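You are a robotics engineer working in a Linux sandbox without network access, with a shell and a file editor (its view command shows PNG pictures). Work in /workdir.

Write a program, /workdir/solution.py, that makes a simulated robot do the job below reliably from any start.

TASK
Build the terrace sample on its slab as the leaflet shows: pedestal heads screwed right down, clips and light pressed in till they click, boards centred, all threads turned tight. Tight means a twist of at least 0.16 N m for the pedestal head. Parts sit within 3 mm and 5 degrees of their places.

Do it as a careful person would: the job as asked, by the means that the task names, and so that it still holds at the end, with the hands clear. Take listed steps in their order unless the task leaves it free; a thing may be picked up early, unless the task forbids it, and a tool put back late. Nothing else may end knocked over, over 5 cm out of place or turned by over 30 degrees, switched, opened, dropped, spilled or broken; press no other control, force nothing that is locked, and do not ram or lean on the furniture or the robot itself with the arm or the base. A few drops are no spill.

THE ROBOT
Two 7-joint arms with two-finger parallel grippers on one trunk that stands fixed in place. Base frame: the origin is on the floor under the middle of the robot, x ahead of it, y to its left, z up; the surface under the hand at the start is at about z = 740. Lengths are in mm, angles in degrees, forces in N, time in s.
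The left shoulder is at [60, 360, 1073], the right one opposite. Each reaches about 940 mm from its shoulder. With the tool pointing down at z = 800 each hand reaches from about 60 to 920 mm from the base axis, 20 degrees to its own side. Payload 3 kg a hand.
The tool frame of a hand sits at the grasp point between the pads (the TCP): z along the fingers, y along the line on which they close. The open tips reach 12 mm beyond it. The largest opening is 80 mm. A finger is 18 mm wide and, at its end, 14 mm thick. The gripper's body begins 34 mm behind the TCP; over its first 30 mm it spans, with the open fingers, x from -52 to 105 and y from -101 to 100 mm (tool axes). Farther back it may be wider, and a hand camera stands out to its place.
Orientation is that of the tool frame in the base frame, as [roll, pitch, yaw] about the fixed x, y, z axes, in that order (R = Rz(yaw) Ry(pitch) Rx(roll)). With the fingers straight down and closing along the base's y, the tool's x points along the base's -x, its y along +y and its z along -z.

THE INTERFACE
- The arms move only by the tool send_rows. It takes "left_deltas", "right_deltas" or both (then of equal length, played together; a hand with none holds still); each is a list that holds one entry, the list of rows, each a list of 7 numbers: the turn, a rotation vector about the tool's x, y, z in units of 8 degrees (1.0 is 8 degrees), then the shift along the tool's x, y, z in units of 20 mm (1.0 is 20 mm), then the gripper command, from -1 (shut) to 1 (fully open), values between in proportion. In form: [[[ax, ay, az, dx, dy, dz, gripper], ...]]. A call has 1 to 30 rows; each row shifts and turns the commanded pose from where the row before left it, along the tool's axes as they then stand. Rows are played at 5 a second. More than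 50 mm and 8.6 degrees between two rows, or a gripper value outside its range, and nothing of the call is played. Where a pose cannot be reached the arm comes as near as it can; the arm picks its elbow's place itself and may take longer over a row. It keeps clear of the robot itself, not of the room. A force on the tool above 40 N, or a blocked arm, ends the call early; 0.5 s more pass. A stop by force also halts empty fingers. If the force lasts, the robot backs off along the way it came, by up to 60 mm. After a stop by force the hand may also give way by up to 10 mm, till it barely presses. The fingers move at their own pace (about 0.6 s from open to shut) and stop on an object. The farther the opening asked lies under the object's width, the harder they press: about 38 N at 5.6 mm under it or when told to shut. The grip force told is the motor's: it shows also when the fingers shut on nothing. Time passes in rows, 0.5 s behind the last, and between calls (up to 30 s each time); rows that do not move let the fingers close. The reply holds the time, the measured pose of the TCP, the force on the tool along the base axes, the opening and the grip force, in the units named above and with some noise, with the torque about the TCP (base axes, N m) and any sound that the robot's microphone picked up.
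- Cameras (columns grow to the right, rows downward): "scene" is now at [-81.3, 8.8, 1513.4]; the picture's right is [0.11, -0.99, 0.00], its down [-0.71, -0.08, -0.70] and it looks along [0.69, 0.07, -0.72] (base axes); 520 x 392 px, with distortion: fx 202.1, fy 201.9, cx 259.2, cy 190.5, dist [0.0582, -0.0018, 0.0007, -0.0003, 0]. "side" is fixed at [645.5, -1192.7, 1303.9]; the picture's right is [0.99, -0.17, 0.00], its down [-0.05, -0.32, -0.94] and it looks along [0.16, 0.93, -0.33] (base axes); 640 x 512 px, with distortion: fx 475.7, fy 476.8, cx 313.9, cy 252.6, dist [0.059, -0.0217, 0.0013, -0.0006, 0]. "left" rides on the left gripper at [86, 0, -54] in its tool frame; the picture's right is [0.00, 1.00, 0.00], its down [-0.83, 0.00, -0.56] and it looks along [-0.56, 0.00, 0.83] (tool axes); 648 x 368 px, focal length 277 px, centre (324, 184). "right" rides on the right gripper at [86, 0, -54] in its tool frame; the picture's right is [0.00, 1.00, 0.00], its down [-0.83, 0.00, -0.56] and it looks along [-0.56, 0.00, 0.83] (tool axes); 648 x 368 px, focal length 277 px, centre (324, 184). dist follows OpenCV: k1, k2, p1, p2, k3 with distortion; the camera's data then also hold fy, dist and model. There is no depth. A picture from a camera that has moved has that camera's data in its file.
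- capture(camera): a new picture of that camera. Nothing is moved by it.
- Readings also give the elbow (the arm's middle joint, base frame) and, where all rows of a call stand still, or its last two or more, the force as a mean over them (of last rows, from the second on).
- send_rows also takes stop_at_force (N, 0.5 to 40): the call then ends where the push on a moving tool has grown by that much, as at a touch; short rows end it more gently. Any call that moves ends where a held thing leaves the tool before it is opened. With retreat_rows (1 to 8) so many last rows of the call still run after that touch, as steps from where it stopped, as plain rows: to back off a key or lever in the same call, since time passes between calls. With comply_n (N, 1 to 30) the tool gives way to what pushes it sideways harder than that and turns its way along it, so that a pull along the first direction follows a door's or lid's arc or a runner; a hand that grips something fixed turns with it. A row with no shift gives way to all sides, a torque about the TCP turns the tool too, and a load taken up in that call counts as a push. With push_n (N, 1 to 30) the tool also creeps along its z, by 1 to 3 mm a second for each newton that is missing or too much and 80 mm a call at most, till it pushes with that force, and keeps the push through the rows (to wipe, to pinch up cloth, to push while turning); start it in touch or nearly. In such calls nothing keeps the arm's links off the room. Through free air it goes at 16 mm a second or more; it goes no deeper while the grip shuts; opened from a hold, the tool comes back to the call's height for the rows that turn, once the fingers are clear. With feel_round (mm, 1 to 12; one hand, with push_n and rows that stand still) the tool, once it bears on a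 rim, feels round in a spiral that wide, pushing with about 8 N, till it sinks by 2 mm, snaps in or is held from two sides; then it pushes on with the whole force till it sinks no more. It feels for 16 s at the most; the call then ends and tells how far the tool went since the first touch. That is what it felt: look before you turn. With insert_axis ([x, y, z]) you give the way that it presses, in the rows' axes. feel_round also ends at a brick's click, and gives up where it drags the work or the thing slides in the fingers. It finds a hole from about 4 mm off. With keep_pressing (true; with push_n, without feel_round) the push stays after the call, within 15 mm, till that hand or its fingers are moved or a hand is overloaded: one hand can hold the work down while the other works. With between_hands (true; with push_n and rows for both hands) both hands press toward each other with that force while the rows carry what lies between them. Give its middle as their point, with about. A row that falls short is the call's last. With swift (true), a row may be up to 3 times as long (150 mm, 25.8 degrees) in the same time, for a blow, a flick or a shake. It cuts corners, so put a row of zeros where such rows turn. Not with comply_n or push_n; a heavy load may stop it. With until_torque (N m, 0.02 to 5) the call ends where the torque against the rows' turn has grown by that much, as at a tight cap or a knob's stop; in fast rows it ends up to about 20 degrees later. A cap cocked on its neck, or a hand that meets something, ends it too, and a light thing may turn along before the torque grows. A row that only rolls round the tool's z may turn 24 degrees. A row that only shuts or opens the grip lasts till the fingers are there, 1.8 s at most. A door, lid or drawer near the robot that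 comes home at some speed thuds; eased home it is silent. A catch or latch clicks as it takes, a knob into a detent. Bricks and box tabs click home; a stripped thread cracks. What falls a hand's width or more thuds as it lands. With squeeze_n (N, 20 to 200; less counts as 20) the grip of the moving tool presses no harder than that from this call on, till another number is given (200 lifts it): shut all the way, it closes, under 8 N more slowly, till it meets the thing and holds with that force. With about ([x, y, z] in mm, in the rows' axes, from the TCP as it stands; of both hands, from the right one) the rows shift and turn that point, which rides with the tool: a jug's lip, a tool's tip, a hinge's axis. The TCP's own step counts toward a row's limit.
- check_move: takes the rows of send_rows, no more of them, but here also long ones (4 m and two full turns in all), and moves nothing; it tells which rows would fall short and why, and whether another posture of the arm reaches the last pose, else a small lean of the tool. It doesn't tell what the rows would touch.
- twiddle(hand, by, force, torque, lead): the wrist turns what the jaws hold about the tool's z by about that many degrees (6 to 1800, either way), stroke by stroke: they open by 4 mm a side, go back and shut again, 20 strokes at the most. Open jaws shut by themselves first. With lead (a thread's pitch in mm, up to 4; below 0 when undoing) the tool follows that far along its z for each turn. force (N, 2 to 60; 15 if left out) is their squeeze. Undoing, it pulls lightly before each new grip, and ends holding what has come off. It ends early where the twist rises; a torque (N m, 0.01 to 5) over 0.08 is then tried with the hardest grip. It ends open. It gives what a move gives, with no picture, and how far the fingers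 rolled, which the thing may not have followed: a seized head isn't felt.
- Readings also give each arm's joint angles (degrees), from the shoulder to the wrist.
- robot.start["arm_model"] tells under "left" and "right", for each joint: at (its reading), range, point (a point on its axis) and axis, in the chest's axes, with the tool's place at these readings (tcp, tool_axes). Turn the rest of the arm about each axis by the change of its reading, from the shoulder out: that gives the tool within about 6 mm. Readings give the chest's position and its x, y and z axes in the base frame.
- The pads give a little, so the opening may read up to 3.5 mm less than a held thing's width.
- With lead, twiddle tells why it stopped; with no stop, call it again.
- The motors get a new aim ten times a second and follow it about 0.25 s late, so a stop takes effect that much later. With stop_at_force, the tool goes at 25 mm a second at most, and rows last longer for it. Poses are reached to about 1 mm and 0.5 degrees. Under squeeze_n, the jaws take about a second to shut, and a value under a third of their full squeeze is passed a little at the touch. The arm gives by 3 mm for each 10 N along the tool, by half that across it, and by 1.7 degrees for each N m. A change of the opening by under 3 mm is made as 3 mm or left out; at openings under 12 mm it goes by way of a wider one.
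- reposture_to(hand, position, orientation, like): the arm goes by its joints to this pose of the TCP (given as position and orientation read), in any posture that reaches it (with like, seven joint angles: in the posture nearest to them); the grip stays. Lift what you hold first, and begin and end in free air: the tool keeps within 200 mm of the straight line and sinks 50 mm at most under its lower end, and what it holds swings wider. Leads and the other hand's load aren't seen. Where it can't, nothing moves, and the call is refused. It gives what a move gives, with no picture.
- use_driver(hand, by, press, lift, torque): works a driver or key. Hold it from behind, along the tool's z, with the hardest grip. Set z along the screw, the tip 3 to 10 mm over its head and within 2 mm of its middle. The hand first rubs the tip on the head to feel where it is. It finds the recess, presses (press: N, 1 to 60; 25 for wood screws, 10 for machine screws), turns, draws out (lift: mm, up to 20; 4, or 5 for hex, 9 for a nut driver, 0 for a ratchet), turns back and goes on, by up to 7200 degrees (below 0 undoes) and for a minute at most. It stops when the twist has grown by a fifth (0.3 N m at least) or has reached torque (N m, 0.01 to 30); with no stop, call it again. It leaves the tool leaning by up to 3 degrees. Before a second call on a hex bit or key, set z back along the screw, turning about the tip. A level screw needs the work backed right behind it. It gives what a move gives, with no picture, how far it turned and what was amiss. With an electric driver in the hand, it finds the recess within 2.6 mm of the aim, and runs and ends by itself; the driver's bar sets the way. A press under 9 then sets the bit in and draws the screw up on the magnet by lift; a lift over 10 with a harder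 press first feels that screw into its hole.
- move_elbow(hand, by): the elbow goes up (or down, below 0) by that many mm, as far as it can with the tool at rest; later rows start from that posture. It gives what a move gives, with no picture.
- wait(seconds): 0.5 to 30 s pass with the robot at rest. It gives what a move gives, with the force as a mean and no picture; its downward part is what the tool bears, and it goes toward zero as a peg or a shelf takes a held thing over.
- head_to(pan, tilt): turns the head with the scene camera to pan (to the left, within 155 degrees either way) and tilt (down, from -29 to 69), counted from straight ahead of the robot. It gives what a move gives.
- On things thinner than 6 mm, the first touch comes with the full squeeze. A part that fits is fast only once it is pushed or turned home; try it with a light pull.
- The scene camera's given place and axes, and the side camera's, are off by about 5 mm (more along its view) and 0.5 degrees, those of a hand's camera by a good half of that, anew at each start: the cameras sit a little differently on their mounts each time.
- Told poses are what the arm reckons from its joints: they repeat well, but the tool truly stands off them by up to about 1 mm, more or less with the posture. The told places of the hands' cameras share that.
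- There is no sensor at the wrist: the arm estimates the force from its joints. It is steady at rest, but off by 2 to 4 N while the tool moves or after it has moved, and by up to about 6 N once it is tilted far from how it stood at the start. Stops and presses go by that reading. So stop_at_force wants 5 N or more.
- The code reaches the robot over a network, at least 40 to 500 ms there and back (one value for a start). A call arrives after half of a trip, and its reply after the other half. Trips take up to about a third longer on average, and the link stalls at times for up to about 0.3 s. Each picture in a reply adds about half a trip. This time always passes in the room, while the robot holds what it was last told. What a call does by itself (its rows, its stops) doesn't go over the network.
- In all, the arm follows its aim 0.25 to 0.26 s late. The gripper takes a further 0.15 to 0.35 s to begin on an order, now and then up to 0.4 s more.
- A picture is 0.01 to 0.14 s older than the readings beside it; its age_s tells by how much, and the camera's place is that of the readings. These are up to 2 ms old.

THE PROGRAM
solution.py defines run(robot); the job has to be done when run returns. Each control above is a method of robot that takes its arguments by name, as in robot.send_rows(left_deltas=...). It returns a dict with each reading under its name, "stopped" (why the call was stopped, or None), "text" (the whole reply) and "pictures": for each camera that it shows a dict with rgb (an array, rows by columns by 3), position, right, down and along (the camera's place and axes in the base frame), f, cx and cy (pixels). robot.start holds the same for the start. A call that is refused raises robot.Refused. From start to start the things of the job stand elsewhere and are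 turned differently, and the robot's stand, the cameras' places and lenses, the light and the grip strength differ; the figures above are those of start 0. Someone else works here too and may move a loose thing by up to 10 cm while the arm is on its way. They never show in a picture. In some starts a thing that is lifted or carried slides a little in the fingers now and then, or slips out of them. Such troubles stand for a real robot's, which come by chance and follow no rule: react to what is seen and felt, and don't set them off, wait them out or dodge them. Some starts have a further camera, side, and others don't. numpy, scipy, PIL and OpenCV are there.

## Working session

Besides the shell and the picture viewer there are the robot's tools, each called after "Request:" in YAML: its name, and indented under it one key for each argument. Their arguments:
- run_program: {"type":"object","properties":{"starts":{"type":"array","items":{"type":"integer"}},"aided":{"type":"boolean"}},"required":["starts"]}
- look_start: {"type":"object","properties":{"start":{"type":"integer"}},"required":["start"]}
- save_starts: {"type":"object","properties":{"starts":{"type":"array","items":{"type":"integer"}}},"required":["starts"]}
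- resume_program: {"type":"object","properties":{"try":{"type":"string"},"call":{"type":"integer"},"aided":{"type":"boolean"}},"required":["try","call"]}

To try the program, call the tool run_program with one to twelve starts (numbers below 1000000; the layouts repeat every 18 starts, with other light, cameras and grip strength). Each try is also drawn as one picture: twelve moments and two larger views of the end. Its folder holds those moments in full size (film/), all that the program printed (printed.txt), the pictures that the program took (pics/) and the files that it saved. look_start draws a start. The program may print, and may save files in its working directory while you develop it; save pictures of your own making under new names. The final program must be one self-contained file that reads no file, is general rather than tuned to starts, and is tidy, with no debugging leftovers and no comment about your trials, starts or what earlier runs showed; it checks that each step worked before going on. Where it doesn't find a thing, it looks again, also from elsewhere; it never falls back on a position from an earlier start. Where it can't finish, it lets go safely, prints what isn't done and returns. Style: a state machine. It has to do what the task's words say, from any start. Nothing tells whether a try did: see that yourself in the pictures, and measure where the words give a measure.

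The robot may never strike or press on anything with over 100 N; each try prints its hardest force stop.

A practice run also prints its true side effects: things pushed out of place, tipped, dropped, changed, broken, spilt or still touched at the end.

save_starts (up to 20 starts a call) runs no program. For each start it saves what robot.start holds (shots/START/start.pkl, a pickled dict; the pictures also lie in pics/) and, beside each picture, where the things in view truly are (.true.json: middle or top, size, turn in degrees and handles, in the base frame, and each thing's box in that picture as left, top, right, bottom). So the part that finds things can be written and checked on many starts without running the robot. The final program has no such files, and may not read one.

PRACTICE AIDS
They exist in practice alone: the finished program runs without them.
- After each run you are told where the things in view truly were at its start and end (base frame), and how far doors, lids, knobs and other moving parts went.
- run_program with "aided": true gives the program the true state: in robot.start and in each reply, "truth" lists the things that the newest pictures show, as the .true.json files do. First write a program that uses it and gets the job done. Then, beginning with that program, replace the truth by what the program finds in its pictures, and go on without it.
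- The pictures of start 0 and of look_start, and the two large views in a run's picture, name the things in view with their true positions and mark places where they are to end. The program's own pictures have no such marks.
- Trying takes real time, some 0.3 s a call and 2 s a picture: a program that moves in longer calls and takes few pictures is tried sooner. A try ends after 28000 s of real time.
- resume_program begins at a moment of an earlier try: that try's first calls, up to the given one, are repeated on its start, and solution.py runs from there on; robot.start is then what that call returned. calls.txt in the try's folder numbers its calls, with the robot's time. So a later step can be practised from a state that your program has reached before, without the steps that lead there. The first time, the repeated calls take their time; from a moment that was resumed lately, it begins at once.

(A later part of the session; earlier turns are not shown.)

```bash
cd /workdir; cat dev/p1_geometry.py dev/p2_parts.py
```

```text
import itertools
import math
from dataclasses import dataclass
from enum import Enum, auto
from functools import cached_property

import cv2
import numpy as np
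from scipy.spatial.transform import Rotation

# ---------------------------------------------------------------- poses (4 x 4 matrices; mm and degrees)

UP = np.array([0.0, 0.0, 1.0])
DOWN = np.diag([-1.0, 1.0, -1.0])      # fingers straight down, camera on the robot's side


def pose(p=(0, 0, 0), axes=None):
    T = np.eye(4)
    T[:3, 3] = p
    if axes is not None:
        T[:3, :3] = axes
    return T


def shift(x=0.0, y=0.0, z=0.0):
    return pose((x, y, z))


def turn(axis, degrees):
    """Rotation matrix about 'x', 'y', 'z' or a vector."""
    axis = np.eye(3)["xyz".index(axis)] if isinstance(axis, str) else unit(axis)
    return Rotation.from_rotvec(axis * degrees, degrees=True).as_matrix()


def spin(axis, degrees):
    return pose(axes=turn(axis, degrees))


def twist(x):
    """The pose of a shift x[:3] and a rotation vector x[3:]."""
    return pose(x[:3], Rotation.from_rotvec(np.array(x[3:], float), degrees=True).as_matrix())


def rotation_vector(axes):
    return Rotation.from_matrix(axes).as_rotvec(degrees=True)


def inverse(T):
    return pose(-T[:3, :3].T @ T[:3, 3], T[:3, :3].T)


def apply(T, points):
    return np.asarray(points, float) @ T[:3, :3].T + T[:3, 3]


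def norm(v):
    return float(np.linalg.norm(v))


def unit(v):
    return np.asarray(v, float) / max(norm(v), 1e-9)


def wrap(degrees, period=360.0):
    return (degrees + period / 2) % period - period / 2


def heading(v):
    return math.degrees(math.atan2(v[1], v[0]))


def tilt(T):
    """The angle between a part's own z and the vertical."""
    return math.degrees(math.acos(np.clip(T[2, 2], -1, 1)))


def flat(x, y, z, yaw=0.0):
    return pose((x, y, z), turn("z", yaw))


# ---------------------------------------------------------------- shapes (own frame: z up from the underside, x lengthwise)

@dataclass(frozen=True, eq=False)
class Solid:
    """A convex piece, as points on its skin. Its outline is sought by its colour; with none it only hides things."""
    points: np.ndarray
    colour: str = None
    mark: bool = False      # its top face serves to spot the part

    @cached_property
    def top(self):
        return self.points[:, 2].max()


def lathe(colour, *profile, at=(0, 0), mark=False):
    """A round piece from (radius, height) pairs."""
    angles = np.linspace(0, 2 * np.pi, 40, endpoint=False)
    radius, top = profile[-1]
    rings = [np.column_stack([at[0] + r * np.cos(angles), at[1] + r * np.sin(angles), np.full(40, z)])
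             for r, z in (*profile, (radius / 2, top))]
    return Solid(np.vstack(rings), colour, mark)


def block(colour, xs, ys, zs, mark=False):
    grids = [np.linspace(low, high, math.ceil(abs(high - low) / 6) + 1) for low, high in (xs, ys)]
    return Solid(np.stack(np.meshgrid(*grids, zs), -1).reshape(-1, 3), colour, mark)


@dataclass(frozen=True)
class Hold:
    """A way to hold a part: the fingertips' height over its underside, the tool's lean, and how little it is liked."""
    tips: float
    roll: float = 0.0
    pitch: float = 0.0
    cost: float = 0.0
    depth: float = 5.0      # how far the fingers reach past the part's upright axis

    def tool(self, opening):
        axes = turn("x", self.roll) @ turn("y", self.pitch) @ DOWN
        corners = [(x, y * (opening / 2 + FINGER), TIP) for x in (-9, 9) for y in (-1, 1)]
        lowest = (np.array(corners) @ axes.T)[:, 2].min()
        return pose((*((self.depth - TIP) * axes[:2, 2]), self.tips - lowest), axes)


def leaning(tips, *pitches):
    return [Hold(tips, 0, side * pitch, pitch) for pitch in pitches for side in ((1, -1) if pitch else (1,))]


def crosswise(height, depth, *pitches):
    """Holds in which the fingers cross a round part's axis at that height."""
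    return [Hold(height - depth * math.cos(math.radians(pitch)) - 9 * math.sin(math.radians(pitch)),
                 0, side * pitch, pitch / 2, depth) for pitch in pitches for side in (1, -1)]


@dataclass(frozen=True, eq=False)
class Kind:
    name: str
    solids: list
    period: float           # the turn that maps it onto itself; 0 if it is round
    width: float = 0.0      # between the jaws
    opening: float = 0.0    # of the jaws as they come down round it
    holds: list = ()
    entry: float = 0.0      # how far over its place it first meets what guides it
    rest: float = 0.0       # how far over its place it may come to rest by itself
    drop: float = 0.0       # from how high it may be let go where the fingers can't follow it down
    clicks: bool = False    # it has a stem that is pressed home
    spare_holds: list = ()  # further holds, for when it has fallen over
    tilts: tuple = ()       # at which it can then be laid down to be taken anew

    @cached_property
    def skin(self):
        return np.vstack([solid.points for solid in self.solids])

    @cached_property
    def size(self):
        """Half its length, half its width, and its height."""
        return self.skin.max(0)

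    @property
    def colour(self):
        return next(solid.colour for solid in self.solids if solid.mark)

    @property
    def turns(self):
        return np.arange(0, 360, self.period or 15)


FINGER = 14.5       # a fingertip's thickness
TIP = 12.0          # how far the tips reach beyond the TCP
TABLE_Z = 740.0
SLAB_TOP, HOLDER_TOP = 15.0, 12.0
STUDS = [(88, 80), (88, -80), (-88, 80), (-88, -80)]
BOARD_SOLID = Solid(np.vstack([block(None, (-120, 120), (-width, width), zs).points
                               for width, zs in ((29, (0, 19.8)), (28, (20.8,)))]), "wood", mark=True)
BOARD_HOLDS = [Hold(8), Hold(13, cost=3), Hold(8, 0, 12, 15), Hold(8, 0, -12, 15)]

SLAB = Kind("slab", period=360, solids=[
    block(None, (-135, 135), (-135, 135), (0, SLAB_TOP)),
    block("green", (-128.5, -111.5), (-32.5, 32.5), (SLAB_TOP + 0.1,), mark=True),
    *(lathe("dark", (38, 15), (38, 19), at=at, mark=True) for at in STUDS),
    *(lathe("dark", (20.5, 19), (20.5, 37.5), at=at) for at in STUDS),
    *(lathe("yellow", (14, 38), (14, 51), (12, 53), at=at) for at in STUDS)])
HOLDER = Kind("holder", period=180, solids=[block("tan", (-101, 101), (-42.5, 42.5), (0, HOLDER_TOP), mark=True)])
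HEAD = Kind("head", period=0, width=50, opening=62, holds=leaning(12, 0, 12, 24), entry=16, rest=12, solids=[
    lathe("dark", (20.5, 0), (20.5, 19.5)),
    lathe("dark", (25.8, 19.5), (25.8, 25.3), (24.8, 26.3), mark=True),
    lathe("dark", (4, 26.3), (4, 49), (1.5, 53))],
    spare_holds=crosswise(23, 5, 36, 48, 75, 105), tilts=(75,))
PAD = Kind("pad", period=0, width=39, opening=54, holds=leaning(1.5, 0, 10, 20), entry=27, rest=9, solids=[
    lathe("red", (20.8, 0), (20.8, 8), mark=True)],
    spare_holds=crosswise(6, 5, 45))
JOIST = Kind("joist", period=180, width=36, opening=46, entry=19, rest=5, solids=[
    block(None, (-102, 102), (-18, 18), (0, 24)),
    *(block("strip", (-101, 101), (11 * side, 16 * side), (24.1,), mark=True) for side in (-1, 1)),
    *(lathe("hole", (4.7, 24.1), at=(x, 0)) for x in (-88, -66, 0, 66, 88))],
    # Leaning across the joist gains reach and keeps the gripper's body off the leaflet behind it.
    holds=[Hold(10, cost=45)] + [Hold(3, side * roll, pitch, roll + abs(pitch))
                                 for roll in (14, 19) for side in (1, -1) for pitch in (0, 12, -12)])
CLIP = Kind("clip", period=0, width=17, opening=30, holds=leaning(2, 0, 12, 24), entry=8, rest=2, clicks=True, solids=[
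    lathe("blue", (2, -8), (4, -6), (4, -0.5)),
    lathe("blue", (8.9, 0), (8.9, 10), (7, 12), mark=True)],
    spare_holds=crosswise(5.5, 1.5, 50) + crosswise(5, 5, 90) + crosswise(3, 1.5, 140), tilts=(90, 112), drop=3.5)
BOARD = Kind("board", period=180, width=57.6, opening=63.5, holds=BOARD_HOLDS, entry=12, drop=9.5, solids=[BOARD_SOLID])
DRILLED = Kind("drilled board", period=180, width=57.6, opening=63.5, holds=BOARD_HOLDS, entry=12, drop=9.5, solids=[
    BOARD_SOLID, lathe("hole", (8.5, 20.9))])
BORE = Kind("bore", period=0, solids=DRILLED.solids[1:])
LIGHT = Kind("light", period=0, width=30.5, opening=45, holds=leaning(1.5, 0, 12, 24), entry=12, rest=2, clicks=True,
             solids=[lathe(None, (8, -12), (8, -0.5)),
                     lathe(None, (16.5, 0), (16.5, 8)),
                     lathe("steel", (16.5, 8), (14, 10.7)),
                     lathe("lens", (12.15, 10.8), mark=True)],
             spare_holds=crosswise(7, 5, 45) + crosswise(4, 5, 70) + crosswise(1, 1.5, 130), tilts=(55, 100), drop=4)
TOUCH_POINT = Kind("touch point", period=0, solids=[], holds=leaning(2, 0, 15, 25, 35, 45))
LOOSE_KINDS = (HOLDER, HEAD, PAD, JOIST, BOARD, DRILLED, CLIP, LIGHT)


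FINGER_BOXES = slice(8)


def gripper_boxes(opening):
    """The gripper in its tool frame, as (x, y, z) ranges; the fingers come first."""
    inner = opening / 2
    fingers = [((-10, 10), sorted((side * (inner + near), side * (inner + far))), zs) for side in (-1, 1)
               for near, far, zs in ((0, FINGER, (-5, TIP)), (3, 17.5, (-9, -5)), (4, 21, (-14, -9)), (7, 27, (-34, -14)))]
    body = [((-24, 24), (-102, 102), (-64, -34)), ((-34, 34), (-102, 102), (-120, -64)),
            ((-52, -22), (-17, 17), (-80, -42)), ((22, 108), (-10, 10), (-120, -62)), ((76, 108), (-16, 16), (-76, -41))]
    return np.array(fingers + body, float)


class Part:
    """A thing in the room. Its pose is kept relative to what bears it (the slab, a hand), if anything does."""

    def __init__(self, kind, place):
        self.kind, self.bearer, self.local = kind, None, place
        self.misses = []        # the holds with which it couldn't be taken or placed

    @property
    def pose(self):
        return self.local if self.bearer is None else self.bearer.pose @ self.local

    @pose.setter
    def pose(self, place):
        self.local = place if self.bearer is None else inverse(self.bearer.pose) @ place

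    @property
    def at(self):
        return self.pose[:3, 3]

    def pass_to(self, bearer):
        place = self.pose
        self.bearer = bearer
        self.pose = place

    @property
    def skin(self):
        return apply(self.pose, self.kind.skin)

    @property
    def middle(self):
        return apply(self.pose, (0, 0, self.kind.size[2] / 2))

    @property
    def fallen(self):
        return tilt(self.pose) > 2.5

    def covers(self, points, margin=0.0):
        """Which of the points lie straight over or under the part, if it is upright."""
        x, y = abs(apply(inverse(self.pose), points)[..., :2]).T
        length, width = self.kind.size[:2] + margin
        return (x < length) & (y < width) if self.kind.period else np.hypot(x, y) < length


@dataclass(eq=False)
class Seat:
    """A place of the sample, given relative to the slab or to the part in another seat."""
    kind: Kind
    local: np.ndarray
    on: "Seat" = None
    part: Part = None


def leaflet_steps():
    """The sample's seats in the leaflet's order. The middle board comes last, as its neighbours hinder the fingers."""
    heads = [Seat(HEAD, flat(x, y, 37.7)) for x, y in STUDS]
    pads = [Seat(PAD, shift(z=26.1), head) for head in heads]
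    joists = [Seat(JOIST, flat(0, y, 71.7)) for y in (80, -80)]
    clips = [Seat(CLIP, shift(x, 0, 24), joist) for joist in joists for x in (66, 0, -66)]
    boards = [Seat(kind, flat(x, 0, 95.7, 90)) for kind, x in ((BOARD, 66), (BOARD, -66), (DRILLED, 0))]
    return heads + pads + joists + clips + boards + [Seat(LIGHT, shift(z=20.8), boards[-1])]
```

```bash
cd /workdir; cat dev/p3_vision.py dev/p4_arms.py
```

```text
# ---------------------------------------------------------------- seeing

CAMERA = np.array([86.0, 0.0, -54.0])       # a hand camera's place and line of sight in the tool frame
SIGHT = np.array([-0.5613, 0.0, 0.8277])

# For each colour: the mix of red, green and blue that drops across its outline, and the least drop that counts.
CONTRAST = {"dark": ((-1 / 3, -1 / 3, -1 / 3), 0.10), "strip": ((-1 / 3, -1 / 3, -1 / 3), 0.08),
            "hole": ((1 / 3, 1 / 3, 1 / 3), 0.06), "lens": ((1 / 3, 1 / 3, 1 / 3), 0.08),
            "red": ((0.93, -1.07, -0.07), 0.08), "blue": ((-0.57, -0.57, 0.93), 0.10), "yellow": ((0, 1, -1), 0.15),
            "green": ((-1, 1, 0), 0.07), "wood": ((0.9, -0.1, -1.1), 0.05), "tan": ((1, 0, -1), 0.08),
            "steel": ((-1, 0, 1), 0.06)}
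# Red less green and green less blue, over the brightness.
HUES = {"grey": (0, 0), "red": (0.85, 0.1), "blue": (-0.33, -0.7), "yellow": (0.18, 0.68), "green": (-0.35, 0.03),
        "wood": (0.27, 0.19), "tan": (0.15, 0.26)}


class Shot:
    """A picture from a hand's camera, scaled so that the table is white."""

    def __init__(self, picture, mount=np.eye(4)):
        rgb = picture["rgb"].astype(np.float32)
        light = rgb.mean(2)
        grey = np.ptp(rgb, axis=2) < 0.28 * light
        grey &= light >= np.median(light[grey])
        self.rgb = rgb / np.median(rgb[grey], axis=0)
        axes = np.column_stack([picture["right"], picture["down"], picture["along"]])
        self.told = pose(picture["position"], Rotation.from_matrix(axes).as_matrix())
        self.camera = self.told @ mount
        self.focus, self.centre = picture["f"], np.array([picture["cx"], picture["cy"]]) - 0.5
        self.fingers = []       # the hand's own fingers, which hide things
        self.contrasts = {}

    def pixels(self, points):
        """Where points given in the camera's frame appear."""
        return self.centre + self.focus * points[..., :2] / np.maximum(points[..., 2:], 1.0)

    def contrast(self, colour):
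        if colour not in self.contrasts:
            self.contrasts[colour] = self.rgb @ np.float32(CONTRAST[colour][0])
        return self.contrasts[colour]

    def mask(self, colour):
        """How much each pixel looks like that colour, from 0 to 1."""
        rgb = cv2.GaussianBlur(self.rgb, (0, 0), 0.7)
        light = rgb.mean(2)
        hue = -np.diff(rgb, axis=2) / (light[..., None] + 0.1)
        nearest = np.argmin([((hue - centre) ** 2).sum(2) for centre in HUES.values()], axis=0)
        named = {name: nearest == index for index, name in enumerate(HUES)}
        if colour == "strip":
            around = cv2.morphologyEx(light, cv2.MORPH_CLOSE, np.ones((11, 11)))
            return np.float32(np.clip((0.86 - light / (around + 0.05)) / 0.25, 0, 1) * named["grey"])
        if colour == "lens":
            around = cv2.morphologyEx(light, cv2.MORPH_OPEN, np.ones((41, 41)))
            return np.float32((light > 1.2 * around) & (light > 0.75) & named["grey"])
        if colour == "dark":
            return np.float32(np.clip((0.68 - light) / 0.2, 0, 1) * named["grey"])
        return np.float32(named[colour])


def spot(shot, kind, level):
    """Likely poses of parts of a kind that lie flat at that height, the likeliest first."""
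    grain, corner, size = 2.0, np.array([380.0, -660.0]), (350, 660)
    marks = [solid for solid in kind.solids if solid.mark]
    ground = np.stack(np.meshgrid(*(corner[k] + grain * np.arange(size[k]) for k in (0, 1)), indexing="ij"), -1)
    half = int(max(np.linalg.norm(solid.points[:, :2], axis=1).max() for solid in marks) / grain) + 6

    def draw(canvas, points, value):
        cv2.fillConvexPoly(canvas, cv2.convexHull(np.int32(16 * points[:, ::-1])), value, shift=4)

    plans = {}
    for solid in marks:
        if solid.colour not in plans:
            heights = np.full((*size, 1), level + solid.top)
            where = np.float32(shot.pixels(apply(inverse(shot.camera), np.dstack([ground, heights]))))
            plans[solid.colour] = cv2.remap(shot.mask(solid.colour), where[..., 0], where[..., 1], cv2.INTER_LINEAR)
    yaws = np.arange(-kind.period / 2, kind.period / 2, 3.0) if kind.period else [0.0]
    best, best_yaw = np.zeros(size, np.float32), np.zeros(size)
    for yaw in yaws:
        score = 0
        for colour, plan in plans.items():
            inside = np.zeros((2 * half + 1, 2 * half + 1), np.float32)
            for solid in marks:
                if solid.colour == colour:
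                    draw(inside, (solid.points @ turn("z", yaw).T)[:, :2] / grain + half, 1)
            around = cv2.dilate(inside, np.ones((9, 9))) - inside
            score += cv2.filter2D(plan, -1, inside / inside.sum() - 0.6 * around / around.sum()) / len(plans)
        best_yaw[score > best] = yaw
        best = np.maximum(best, score)
    found = []
    while best.max() > 0.35 and len(found) < 14:
        index = np.unravel_index(best.argmax(), size)
        found.append(flat(*ground[index], level, best_yaw[index]))
        draw(best, (apply(found[-1], 1.3 * np.vstack([m.points for m in marks]))[:, :2] - corner) / grain, 0)
    return found


def outline(shot, points):
    """Evenly spaced points on the outline of a convex piece (camera frame), with their pixels and outward normals."""
    pixels = shot.pixels(points)
    hull = cv2.convexHull(np.float32(pixels), returnPoints=False)[:, 0]
    hull = np.append(hull, hull[0])
    sides = np.diff(pixels[hull], axis=0)
    lengths = np.linalg.norm(sides, axis=1) + 1e-9
    ends = np.append(0, np.cumsum(lengths))
    steps = np.linspace(0, ends[-1], int(np.clip(ends[-1] / 3.5, 12, 1200)), endpoint=False)
    side = np.searchsorted(ends, steps, "right") - 1
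    share = ((steps - ends[side]) / lengths[side])[:, None]
    first, second = points[hull[side]], points[hull[side + 1]]
    share = share * first[:, 2:] / (share * first[:, 2:] + (1 - share) * second[:, 2:])
    samples = first + share * (second - first)
    return samples, shot.pixels(samples), sides[side, ::-1] * (1, -1) / lengths[side, None]


def visible_outlines(shot, camera, sought, others):
    """The outlines of the sought parts that nothing hides, as (colour, points in the base frame, pixels, normals)."""
    pieces = []
    for index, (solids, place) in enumerate(sought + others + shot.fingers):
        eye = apply(inverse(place), camera[:3, 3])[2]
        pieces += [(place[2, 3] + abs(eye) - abs(eye - solid.top), apply(place, solid.points), solid.colour,
                    index < len(sought)) for solid in solids]
    pieces = [piece[1:] for piece in sorted(pieces, key=lambda piece: piece[0])]
    height, width = shot.rgb.shape[:2]
    front = np.full((height, width), -1, np.int16)
    drawn, to_camera = [], inverse(camera)
    for index, (points, colour, wanted) in enumerate(pieces):
        points = apply(to_camera, points)
        points = points[points[:, 2] > 20]
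        if len(points) > 3:
            cv2.fillConvexPoly(front, cv2.convexHull(np.int32(16 * shot.pixels(points))), index, shift=4)
            if wanted and colour:
                drawn.append((index, colour, points))
    colours = np.array([colour or "" for _, colour, _ in pieces] + [""])
    for index, colour, points in drawn:
        samples, pixels, normals = outline(shot, points)
        keep = ((pixels > 5) & (pixels < (width - 6, height - 6))).all(1)
        samples, pixels, normals = samples[keep], pixels[keep], normals[keep]
        inside, outside = (front[tuple(np.rint(pixels + step * normals).astype(int).T[::-1])] for step in (-1, 3))
        keep = (inside == index) & (outside < index) & (colours[outside] != colour)
        if keep.any():
            yield colour, apply(camera, samples[keep]), pixels[keep], normals[keep]


def find_edges(shot, colour, pixels, normals, reach):
    """The offsets along the normals to the strongest nearby edge of that colour, and where there is one."""
    image = shot.contrast(colour)
    steps = np.arange(-reach - 2, reach + 2.01, 0.5)
    profile = 0
    for aside in (-1, 0, 1):
        where = np.float32((pixels + aside * normals[:, ::-1] * (-1, 1))[:, None] + steps[:, None] * normals[:, None])
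        profile += cv2.remap(image, where[..., 0], where[..., 1], cv2.INTER_LINEAR, borderMode=cv2.BORDER_REPLICATE) / 3
    smooth = (profile[:, :-2] + profile[:, 1:-1] + profile[:, 2:]) / 3
    drop = smooth[:, :-4] - smooth[:, 4:]
    if colour in ("hole", "lens"):
        drop = abs(drop)
    before, here, after, steps = drop[:, :-2], drop[:, 1:-1], drop[:, 2:], steps[4:-4]
    peaks = here * (here >= before) * (here > after)
    best = np.arange(len(pixels)), np.argmax(peaks * np.exp(-0.5 * (steps / (reach + 1)) ** 2), axis=1)
    bend = np.minimum(before[best] - 2 * here[best] + after[best], -1e-6)
    return steps[best[1]] + 0.25 * (before[best] - after[best]) / bend, peaks[best] > CONTRAST[colour][1]


def match_outlines(shot, camera, sought, others, reach):
    """The visible outline points, the edge pixels found for them, their normals, and which of them have an edge."""
    rows = [np.zeros((0, 8))]
    for colour, points, pixels, normals in visible_outlines(shot, camera, sought, others):
        offsets, seen = find_edges(shot, colour, pixels, normals, max(2, round(reach)))
        rows.append(np.column_stack([points, pixels + (offsets * seen)[:, None] * normals, normals, seen]))
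    points, edges, normals, seen = np.hsplit(np.vstack(rows), (3, 5, 7))
    return points, edges, normals, seen[:, 0] > 0


@dataclass
class Fit:
    pose: np.ndarray
    mount: np.ndarray           # the correction found for the camera's place
    expected: int               # how many outline points should show
    count: int = 0              # how many of them lie on an edge
    lengthwise: float = 0.0     # the share on an edge among those that fix the part along its length

    @property
    def share(self):
        return self.count / max(self.expected, 1)

    @property
    def score(self):
        return self.share + self.lengthwise

    @property
    def good(self):
        return self.share > 0.5 and self.lengthwise > 0.35 and self.count >= 10


def fit(shots, part, others, slack, reach=10, riders=(), mount_slack=(0,) * 6):
    """Move a part, with what rides on it, till its outlines lie on the pictures' edges.

    slack: how far it may be off along and about its own axes. mount_slack: the same for the camera on its hand.
    """
    start = part.pose
    members = [(member.kind.solids, inverse(start) @ member.pose) for member in (part, *riders)]
    others = [(other.kind.solids, other.pose) for other in others if other is not part and other not in riders]
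    slack = np.array([*slack, *mount_slack], float)
    free = np.eye(12)[slack > 0] * slack
    x = np.zeros(12)

    def misses(x):
        """How far each outline point lies from its edge, along the normal and along the outline."""
        gaps = np.vstack([shot.pixels(apply(inverse(shot.camera @ twist(x[6:])) @ start @ twist(x[:6]), points)) - edges
                          for shot, points, edges in matches])
        return (gaps * normals).sum(1), (gaps * normals[:, ::-1] * (-1, 1)).sum(1)

    for reach in (reach, 0.6 * reach, 0.35 * reach, 2, 2):
        place, matches, normals, seen = start @ twist(x[:6]), [], [], []
        sought = [(solids, place @ local) for solids, local in members]
        for shot in shots:
            points, edges, outward, found = match_outlines(shot, shot.camera @ twist(x[6:]), sought, others, reach)
            matches.append((shot, apply(inverse(place), points), edges))
            normals.append(outward)
            seen.append(found)
        normals, seen = np.vstack(normals), np.concatenate(seen)
        if seen.sum() < 6:
            return Fit(start, np.eye(4), len(seen))
        for _ in range(2):
            miss = misses(x)[0]
            slopes = np.column_stack([(misses(x + 1e-3 * step)[0] - miss) * 1e3 for step in free])
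            weighted = slopes.T * seen * 150 / (seen.sum() + 50) / (1 + (miss / max(0.5, reach / 4)) ** 2)
            pull = x[slack > 0] / slack[slack > 0]
            x = x - np.linalg.solve(weighted @ slopes + np.eye(len(free)), weighted @ miss + pull) @ free
    on_edge = seen & (abs(misses(x)[0]) < 1.2)
    across, along = np.subtract(misses(x + np.eye(12)[0]), misses(x)) ** 2
    fixing = across / (across + along + 1e-9) > 0.3
    return Fit(start @ twist(x[:6]), twist(x[6:]), len(seen), int(on_edge.sum()), (on_edge & fixing).sum() / max(fixing.sum(), 4))


def unexplained(shot, colour, parts):
    """How much each pixel speaks for an unknown thing of that colour; it counts less where a known one may show."""
    known = np.zeros(shot.rgb.shape[:2], np.float32)
    pieces = [(solid, part.pose) for part in parts for solid in part.kind.solids if solid.colour == colour]
    for solid, place in pieces + [(solid, place) for solids, place in shot.fingers for solid in solids]:
        points = apply(inverse(shot.camera) @ place, solid.points)
        if (points[:, 2] > 20).sum() > 3:
            cv2.fillConvexPoly(known, cv2.convexHull(np.int32(shot.pixels(points[points[:, 2] > 20]))), 1)
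    return cv2.GaussianBlur(shot.mask(colour) * (1 - 0.7 * cv2.dilate(known, np.ones((7, 7)))), (0, 0), 1.2)


def guess_pose(shots, maps, kind, around, reach):
    """The pose near a place, however tilted, in which a part covers most of what the maps show, and how much that is.

    Random poses are bred: the best of each round are varied a little less than those of the round before.
    """
    def rate(points):
        total = 0
        for shot, values in zip(shots, maps):
            pixels = np.rint(shot.pixels(apply(inverse(shot.camera), points))).astype(int) + 1
            total += np.pad(values, 1)[pixels[..., 1].clip(0, values.shape[0] + 1), pixels[..., 0].clip(0, values.shape[1] + 1)]
        return total / len(shots)

    chance = np.random.default_rng(0)
    model = np.vstack([solid.points for solid in kind.solids if solid.colour == kind.colour])
    centre = model.mean(0)
    model = chance.choice(model, 120) - centre
    cloud = around + chance.uniform((-reach, -reach, 0), (reach, reach, 140), (200000, 3))
    middles = np.repeat(cloud[np.argsort(-rate(cloud))[:150]], 16, axis=0)
    steepest = 180 if kind.tilts else 45 if kind.period else 90
    angles = chance.uniform((0, -steepest, -steepest), (360, steepest, steepest), (len(middles), 3))
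    turns = Rotation.from_euler("ZYX", angles * (0.4 if kind.period else 1) ** np.array([0, 1, 1]), degrees=True)
    for spread in np.geomspace(1, 0.05, 14):
        points = middles[:, None] + model @ turns.as_matrix().transpose(0, 2, 1)
        upright = turns.as_matrix()[:, 2, 2] >= math.cos(math.radians(steepest))
        scores = rate(points).mean(1) * upright - 0.02 * (around[2] - points[..., 2].min(1)).clip(0)
        best = np.argsort(-scores)[:60]
        found = pose(middles[best[0]], turns[best[0]].as_matrix()) @ pose(-centre), scores[best[0]]
        parents = np.repeat(best, 25)
        steps = chance.normal(size=(2, len(parents), 3)) * spread * chance.random((len(parents), 1))
        middles = middles[parents] + turns[parents].apply(steps[0] * np.ptp(model, axis=0).clip(20) / 3)
        turns = turns[parents] * Rotation.from_rotvec(steps[1] * (15 if kind.period else 40), degrees=True)
    return found


# ---------------------------------------------------------------- arms

WRIST_BEHIND, WRIST_ASIDE = 207.0, 88.0     # the wrist's centre, from the TCP
WRIST_REACH = 713.0                         # how far from the shoulder that centre can be
WRIST_SWING = 145.0                         # how far the last joint may turn either way from the middle of its range
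STEEPEST = 52.0                             # how far the tool may lean
TOUCH = 7.0                                 # N: the force at which a guarded move ends


class Trouble(Exception):
    """Something didn't go as the present step needs it to."""


class Link:
    """The robot, with its newest readings."""

    def __init__(self, robot):
        self.robot, self.reading = robot, robot.start
        self.snaps = 0      # how many clicks were heard

    def send(self, **arguments):
        try:
            self.reading = self.robot.send_rows(**arguments)
        except self.robot.Refused as refusal:
            raise Trouble(f"a move was refused: {refusal}")
        self.snaps += any(line.startswith("heard") and ("snap" in line or "click" in line)
                          for line in self.reading["text"].splitlines())
        return self.reading["stopped"]

    def wait(self, seconds):
        self.reading = self.robot.wait(seconds=seconds)


class Arm:
    """One arm with its gripper and camera. `aim` is the pose last commanded, `pose` the one measured."""

    def __init__(self, link, side):
        self.link, self.side = link, side
        start = link.reading
        self.sign = 1 if side == "left" else -1
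        self.shoulder = np.add(start["chest position"], start["arm_model"][side]["point"][0])
        self.aim, self.opening = self.pose, self.width
        self.camera_seat = inverse(self.pose) @ Shot(start["pictures"][side]).told
        self.mount = np.eye(4)      # the camera's true place relative to its told one
        self.load = None
        self.free_force = np.zeros(3)       # the force read before the last approach

    def read(self, name):
        return np.array(self.link.reading[f"{self.side}_{name}"], float)

    @property
    def pose(self):
        return pose(self.read("position"), Rotation.from_euler("xyz", self.read("orientation"), degrees=True).as_matrix())

    @property
    def width(self):
        return float(self.read("width"))

    @property
    def holds_load(self):
        return self.load is not None and self.width > self.load.kind.width / 2

    def bearing(self, point):
        return heading(np.asarray(point)[:2] - self.shoulder[:2])

    def middle_yaw(self, point):
        """The tool's yaw at which the last joint stands in the middle of its range."""
        return self.bearing(point) - 45 * self.sign

    def angles(self, tool):
        """The tool's yaw, counted so that the last joint can follow it, and its lean as a rotation vector."""
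        axis = np.cross(-UP, tool[:3, 2])
        lean = unit(axis) * math.degrees(math.atan2(norm(axis), -tool[2, 2]))
        yaw = heading(twist([0, 0, 0, *-lean])[:3, :3] @ tool[:3, 1]) - 90
        middle = self.middle_yaw(tool[:3, 3])
        return middle + wrap(yaw - middle), lean

    def swing(self, tool):
        return self.angles(tool)[0] - self.middle_yaw(tool[:3, 3])

    def spare_reach(self, tool):
        """By how many mm the pose lies within the arm's reach."""
        if abs(self.swing(tool)) > WRIST_SWING:
            return -math.inf
        x, y, z = apply(inverse(tool), self.shoulder)
        return WRIST_REACH - math.hypot(math.hypot(x, y) - WRIST_ASIDE, z + WRIST_BEHIND)

    def line(self, start, goal, step):
        """Poses along the straight way between two poses, a row apart."""
        (yaw, lean), (goal_yaw, goal_lean) = self.angles(start), self.angles(goal)
        way = goal[:3, 3] - start[:3, 3]
        rows = max(1, math.ceil(max(norm(way) / step, (abs(goal_yaw - yaw) + norm(goal_lean - lean)) / 8.4)))
        return [twist([*(start[:3, 3] + t * way), *(lean + t * (goal_lean - lean))])
                @ pose(axes=turn("z", yaw + t * (goal_yaw - yaw)) @ DOWN) for t in np.arange(1, rows + 1) / rows]

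    def rows(self, poses):
        """The rows that lead through these poses; the aim moves on to the last."""
        rows = []
        for goal in poses:
            step = inverse(self.aim) @ goal
            rows.append([*rotation_vector(step[:3, :3]) / 8, *step[:3, 3] / 20, min(1.0, self.opening / 40 - 1)])
            self.aim = goal
        return [np.round(rows, 6).tolist()]

    def play(self, poses, **options):
        """Go through the poses. Tells whether the force or torque named in the options ended the move."""
        for first in range(0, len(poses), 30):
            way = unit((poses[-1] - [self.aim, *poses][-2])[:3, 3])
            stopped = self.link.send(**{f"{self.side}_deltas": self.rows(poses[first:first + 30])}, **options)
            if stopped and "row's line" in stopped:
                self.aim = pose(way * (way @ (self.pose - self.aim)[:3, 3])) @ self.aim
            elif stopped or "out of reach" in self.link.reading["text"]:
                self.aim = self.pose
            if self.load and not self.holds_load:
                raise Trouble(f"the {self.load.kind.name} left the fingers")
            if stopped and "asked" in stopped:
                return True
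            if stopped:
                raise Trouble(f"the {self.side} arm was stopped: {stopped}")
        return False

    def move(self, *goals, step=45.0, rest=0, **options):
        """Go straight from goal to goal, with a pause at each corner."""
        poses = [self.aim]
        for goal in goals:
            if not np.allclose(goal, poses[-1], atol=0.02):
                poses += self.line(poses[-1], goal, step) + [goal]
        return self.play(poses[1:-1] + [goals[-1]] * rest, **options)

    def approach(self, near, goal, step):
        """Go to near, and feel on to the goal, less what the hand lags sideways. Tells whether it met something."""
        for _ in range(3):
            self.move(near, step=25, rest=1)
            lag = (near - self.pose)[:3, 3]
            if norm(lag) < 2.5 and norm(rotation_vector((inverse(self.pose) @ near)[:3, :3])) < 1.2:
                break
            self.aim = self.pose
        else:
            raise Trouble(f"the {self.side} hand doesn't get to its place")
        self.free_force = self.read("force")
        way = unit((goal - near)[:3, 3])
        aside = pose(0.8 * (lag - way * (lag @ way)))
        return self.play(self.line(aside @ near, aside @ goal, step), stop_at_force=TOUCH)

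    def wriggle(self):
        """Lead the load round in a small circle, turning it to and fro, so that it slips off a rim that it stands on."""
        load, aim = self.aim @ self.load.local, shift(z=-1) @ self.aim
        angles = np.radians(np.arange(0, 450, 45))
        self.play([load @ flat(1.5 * math.cos(angle), 1.5 * math.sin(angle), 0, 1.2 * math.cos(angle)) @ inverse(load) @ aim
                   for angle in angles] + [aim])

    def roll(self, degrees, advance=0.0, **options):
        """Turn about the tool's z, and advance along it meanwhile."""
        rows = max(1, math.ceil(abs(degrees) / 22.5))
        return self.play([self.aim @ pose((0, 0, share * advance), turn("z", share * degrees))
                          for share in np.arange(1, rows + 1) / rows], **options)

    def grip(self, opening, squeeze=200):
        self.opening = opening
        self.play([self.aim], squeeze_n=squeeze)

    def shoot(self, picture=None):
        shot = Shot(picture or self.link.robot.capture(camera=self.side)["pictures"][self.side], self.mount)
        fingers = [block(None, xs, ys, -zs) for xs, ys, zs in gripper_boxes(self.width)[FINGER_BOXES]]
        shot.fingers = [(fingers, shot.told @ inverse(self.camera_seat) @ pose(axes=DOWN))]
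        return shot

    def view(self, point, distance, axes):
        """The pose from which the camera looks at a point, leaning outward as far as the reach asks for."""
        outward = turn("z", self.bearing(point)) @ (0, -1, 0)
        for lean in range(0, 40, 5):
            leaning_axes = turn(outward, lean) @ axes
            tool = pose(point - leaning_axes @ (CAMERA + distance * SIGHT), leaning_axes)
            if self.spare_reach(tool) > 0:
                return tool
        raise Trouble(f"the {self.side} camera can't get a view of {np.round(point)}")

    def facing(self, point, yaw=0.0, lean=0.0):
        """Tool axes with the camera on the shoulder's side of the point (or turned by yaw), leaning outward."""
        return turn("z", self.bearing(point)) @ turn("y", -lean) @ turn("z", yaw) @ DOWN
```

```bash
cd /workdir; cat dev/p5_world.py
```

```text
# ---------------------------------------------------------------- what is where

class World:
    """The slab, the parts seen so far and the room between them."""

    def __init__(self):
        self.slab = None
        self.parts = []
        self.table = TABLE_Z

    def loose(self, *kinds):
        return [part for part in self.parts if part.kind in kinds and part.bearer is None]

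    @property
    def mounted(self):
        return [part for part in self.parts if part.bearer is self.slab]

    def obstacles(self, *but):
        """Points on all things that are not in a hand."""
        return np.vstack([np.zeros((0, 3))] + [part.skin for part in self.parts
                                               if part not in but and not isinstance(part.bearer, Arm)])

    def room(self, tool, opening, obstacles):
        """The least distance between the gripper and anything that it could meet on its way down to that pose."""
        boxes = gripper_boxes(opening)
        lowest = lowest_point(tool, opening)
        if lowest < self.table + 0.9:
            return -math.inf
        near = obstacles[(obstacles[:, 2] > lowest - 0.9) & (np.hypot(*(obstacles - tool[:3, 3])[:, :2].T) < 170)]
        points = apply(inverse(tool), near)[:, None]
        outside = np.maximum(boxes[..., 0] - points, points - boxes[..., 1])
        return float((np.linalg.norm(np.maximum(outside, 0), axis=2) + np.minimum(outside.max(2), 0)).min(initial=100))

    def ceiling(self, start, goal):
        """The height of the tallest thing that a hand passes between two points."""
        points, way = self.obstacles(), (goal - start)[:2]
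        along = np.clip((points - start)[:, :2] @ way / max(way @ way, 1e-6), 0, 1)
        near = np.linalg.norm((points - start)[:, :2] - along[:, None] * way, axis=1) < 140
        return points[near, 2].max(initial=self.table + HEAD.size[2])

    def track(self, shot):
        """Bring the slab's pose up to date from a picture, leaving out the boards, which slide. Tells whether it was seen."""
        riders = [part for part in self.mounted if part.kind not in (BOARD, DRILLED, LIGHT)]
        self.slab.pose = shift(z=self.table - self.slab.at[2]) @ self.slab.pose
        result = fit([shot], self.slab, self.parts, (4, 4, 0.6, 0, 0, 1.2), 8, riders)
        if not result.good:
            for place in spot(shot, SLAB, self.table)[:2]:
                before, self.slab.pose = self.slab.pose, place
                result = fit([shot], self.slab, self.parts, (6, 6, 0.6, 0, 0, 2), 10, riders)
                self.slab.pose = before
                if result.good and result.count > 60:
                    break
            else:
                return False
        self.slab.pose = result.pose
        return True

    def refit(self, shot, part, reach=8):
        """Fit a part that lies flat. A joist's holes repeat, so it is tried at several places along its length."""
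        slack = (5, 5, 0.2, 0, 0, 2.5 if part.kind.period else 0)
        tries = [Part(part.kind, part.pose @ shift(x)) for x in ((0, -7, 7, -14, 14) if part.kind is JOIST else (0,))]
        others = [other for other in self.parts if other is not part]
        return max((fit([shot], trial, others, slack, reach) for trial in tries), key=lambda result: result.score)

    def refine(self, shot, part):
        """Take up the play that a mounted joist or board has on its guides."""
        if part.kind.period:
            riders = [other for other in self.mounted if other.kind.clicks and part.kind in (JOIST, DRILLED)
                      and abs(other.at[2] - part.at[2] - part.kind.size[2]) < 3 and part.covers(other.at)]
            result = fit([shot], part, self.parts, (0.7 if part.kind is JOIST else 2, 0.7, 0, 0, 0, 0.4), 5, riders)
            if result.good:
                change = result.pose @ inverse(part.pose)
                for member in (part, *riders):
                    member.pose = change @ member.pose

    def find_over(self, shot, part, place):
        """Fit a part at its place, or else as far over it as it may have come to rest."""
        others = [other for other in self.parts if other is not part]
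        slack = (5 if part.kind in (BOARD, DRILLED) else 2, 2, 0.4, 0, 0, 1.5 if part.kind.period else 0)
        results = []
        for rise in np.arange(0, part.kind.entry + 1, 3):
            results.append(fit([shot], Part(part.kind, shift(z=rise) @ place), others, slack, 10))
            if results[-1].good and norm(misplacement(part.kind, shift(z=rise) @ place, results[-1].pose)) < 2.2:
                return results[-1]
        return max(results, key=lambda result: result.score)

    def fit_in_hand(self, shot, part):
        """Where a held part is: as it was grasped, unless the picture shows that it has slid or rolled in the fingers."""
        others = [other for other in self.parts if other is not part]
        rolls, slack = [0], (0.7, 0.4, 1.2, 0.3, 0.5, 0)
        if part.kind is JOIST:
            roll = rotation_vector((part.local @ pose(axes=DOWN))[:3, :3])[0]
            rolls, slack = [0, 0.4 * roll, 0.8 * roll], (1.5, 1.5, 2, 5, 2, 0.7)
        elif part.kind.period:
            slack = (0.5, 0.5, 1.5, 1, 2, 0.5)
        best = None
        for slide in (0, 3, 6, 9, 12):
            for roll in rolls:
                place = shift(z=-slide) @ part.pose @ shift(z=17) @ spin("x", roll) @ shift(z=-17)
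                result = fit([shot], Part(part.kind, place), others, slack, 14)
                if best is None or result.share > best.share + 0.03:
                    best = result
            if best.share > 0.8:
                break
        return best.pose if best.share > 0.45 else part.pose

    def review(self, shot, parts):
        """Bring loose parts up to date from a picture, and forget those that should show in it but don't."""
        for part in (part for part in parts if not part.fallen):
            result = self.refit(shot, part)
            if result.good:
                part.pose = result.pose
            elif result.expected >= 20 and result.share < 0.35:
                self.parts.remove(part)

    def board_kind(self, shot, board):
        return DRILLED if fit([shot], Part(BORE, board.pose), [], (2, 2, 0, 0, 0, 0), 3).share > 0.6 else BOARD

    def settle(self, shot, kind, place):
        """Where a thing spotted on the table truly is, if the line of sight meets the slab or the holder first."""
        top = place[:3, 3] + UP * max(solid.top for solid in kind.solids if solid.mark)
        ray = shot.camera[:3, 3] - top
        for base in self.loose(SLAB, HOLDER):
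            raised = place[:3, 3] + ray / ray[2] * (SLAB_TOP if base.kind is SLAB else HOLDER_TOP)
            if base.covers(raised):
                return pose(raised, place[:3, :3])
        return place

    def scan(self, shot, *kinds):
        """Add the upright parts of these kinds that a picture shows."""
        for kind in dict.fromkeys(BOARD if kind is DRILLED else kind for kind in kinds):
            trials = [Part(kind, self.settle(shot, kind, place)) for place in spot(shot, kind, self.table)]
            results = [self.refit(shot, trial, 10 if kind is BOARD else 7) for trial in trials]
            sure = [result for result in results if result.good and result.score > (1.6 if kind is JOIST else 1.1)
                    and (result.count > 60 or not kind.period)]
            for result in sorted(sure, key=lambda result: -result.score):
                part, points = Part(kind, result.pose), self.obstacles()
                taken = part.covers(points[points[:, 2] > part.at[2] + 3], -3).any()
                if not taken and not (kind.clicks and part.at[2] < self.table + 5):
                    part.kind = self.board_kind(shot, part) if kind is BOARD else kind
                    self.parts.append(part)

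    def stray(self, shots, part, reach):
        """Where pictures from several sides show a part that isn't among the known ones, near where it is thought to be."""
        kind = part.kind
        maps = [unexplained(shot, kind.colour, self.parts) for shot in shots]
        place, cover = guess_pose(shots, maps, kind, np.append(part.middle[:2], self.table), reach)
        if cover < 0.4:
            return None
        slack = (4, 4, 4, 8, 8, 3 if kind.period else 0)
        shifts = (0, -7, 7, -14, 14) if kind.period else (0,)
        result = max((fit(shots, Part(kind, place @ shift(x)), self.parts, slack, 7) for x in shifts), key=lambda fit: fit.score)
        if not result.good:
            return None
        x, _, z, at = result.pose[:3].T
        if tilt(result.pose) < (2.5 if kind.period else 6):
            return flat(*at, heading(x))
        return result.pose if kind.period else pose(at, turn("z", heading(z)) @ turn("y", tilt(result.pose)))


def misplacement(kind, place, actual):
    """How far a part is off its place, in that place's axes. Along a board it doesn't count: that is set later."""
    return (inverse(place) @ actual)[:3, 3] * (kind not in (BOARD, DRILLED), 1, 1)


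def lowest_point(tool, opening, boxes=slice(None)):
    return float(((gripper_boxes(opening)[boxes] * tool[2, :3, None]).min(2).sum(1)).min() + tool[2, 3])


@dataclass
class Plan:
    """Who takes which part how, and where it goes: to its seat, or to a resting place on the way."""
    cost: float
    arm: Arm
    part: Part
    hold: Hold
    turn: float
    resting_place: np.ndarray = None
    setbacks: int = 0       # how often it went wrong with the part in the hand
    fast: bool = False      # the part was felt to get tight or heard to click

    @property
    def tool(self):
        return self.part.pose @ spin("z", self.turn) @ self.hold.tool(self.part.kind.opening)

    def room(self, world, aside=0.0):
        return world.room(self.tool @ shift(y=aside), self.part.kind.opening, world.obstacles(self.part))

    def centred_tool(self, world):
        """The tool's pose for the grasp, shifted so that a finger in a narrow gap has like room on both sides."""
        spare = (self.part.kind.opening - self.part.kind.width) / 2
        aside = max((0, 0.8, -0.8, 1.6, -1.6), key=lambda aside: min(self.room(world, aside), spare - abs(aside)))
        return self.tool @ shift(y=aside)


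def best_turn(world, arm, kind, place, tool_on_part, obstacles, rises=(0,), leeway=0.0):
    """Of the turns that leave a part at that place as it is, the one that suits the hand: (cost, turn, rise)."""
    options = [(math.inf, 0.0, 0.0)]
    floor = apply(place, kind.skin)[:, 2].min() + 0.7 - leeway / 2 if tilt(place) > 2.5 else -math.inf
    for angle in kind.turns:
        for rise in rises:
            tool = shift(z=rise) @ place @ spin("z", angle) @ tool_on_part
            if tilt(tool) < 180 - STEEPEST - leeway or lowest_point(tool, kind.opening, FINGER_BOXES) < floor:
                continue
            spare, swing = arm.spare_reach(tool), arm.swing(tool)
            if spare < -leeway or abs(swing) > WRIST_SWING - 12 + leeway:
                continue
            room = world.room(tool, kind.opening, obstacles)
            if room > -1 - leeway / 2:
                cost = 3 * max(0, 8 - room) + 0.5 * max(0, 15 - spare) + 0.04 * abs(swing - 25 * arm.sign) + rise
                options.append((cost, angle, rise))
    return min(options)


def best_plan(world, arms, parts, goal):
    """The cheapest way to bring one of the parts to the goal with one hand, or None."""
    plans = []
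    for part in parts:
        kind, obstacles = part.kind, world.obstacles(part)
        for arm in arms:
            for hold in sorted([*kind.holds, *kind.spare_holds * part.fallen], key=lambda hold: hold.cost):
                if plans and hold.cost > min(plan.cost for plan in plans):
                    break
                tool = hold.tool(kind.opening)
                taking, angle, _ = best_turn(world, arm, kind, part.pose, tool, obstacles)
                if taking < math.inf:
                    placing = best_turn(world, arm, kind, goal, tool, obstacles, {0, kind.drop})[0]
                    penalty = 15 * (len(part.misses) + part.misses.count(hold))
                    if placing < math.inf:
                        plans.append(Plan(hold.cost + taking + placing + penalty, arm, part, hold, angle))
    return min(plans, key=lambda plan: plan.cost, default=None)
```

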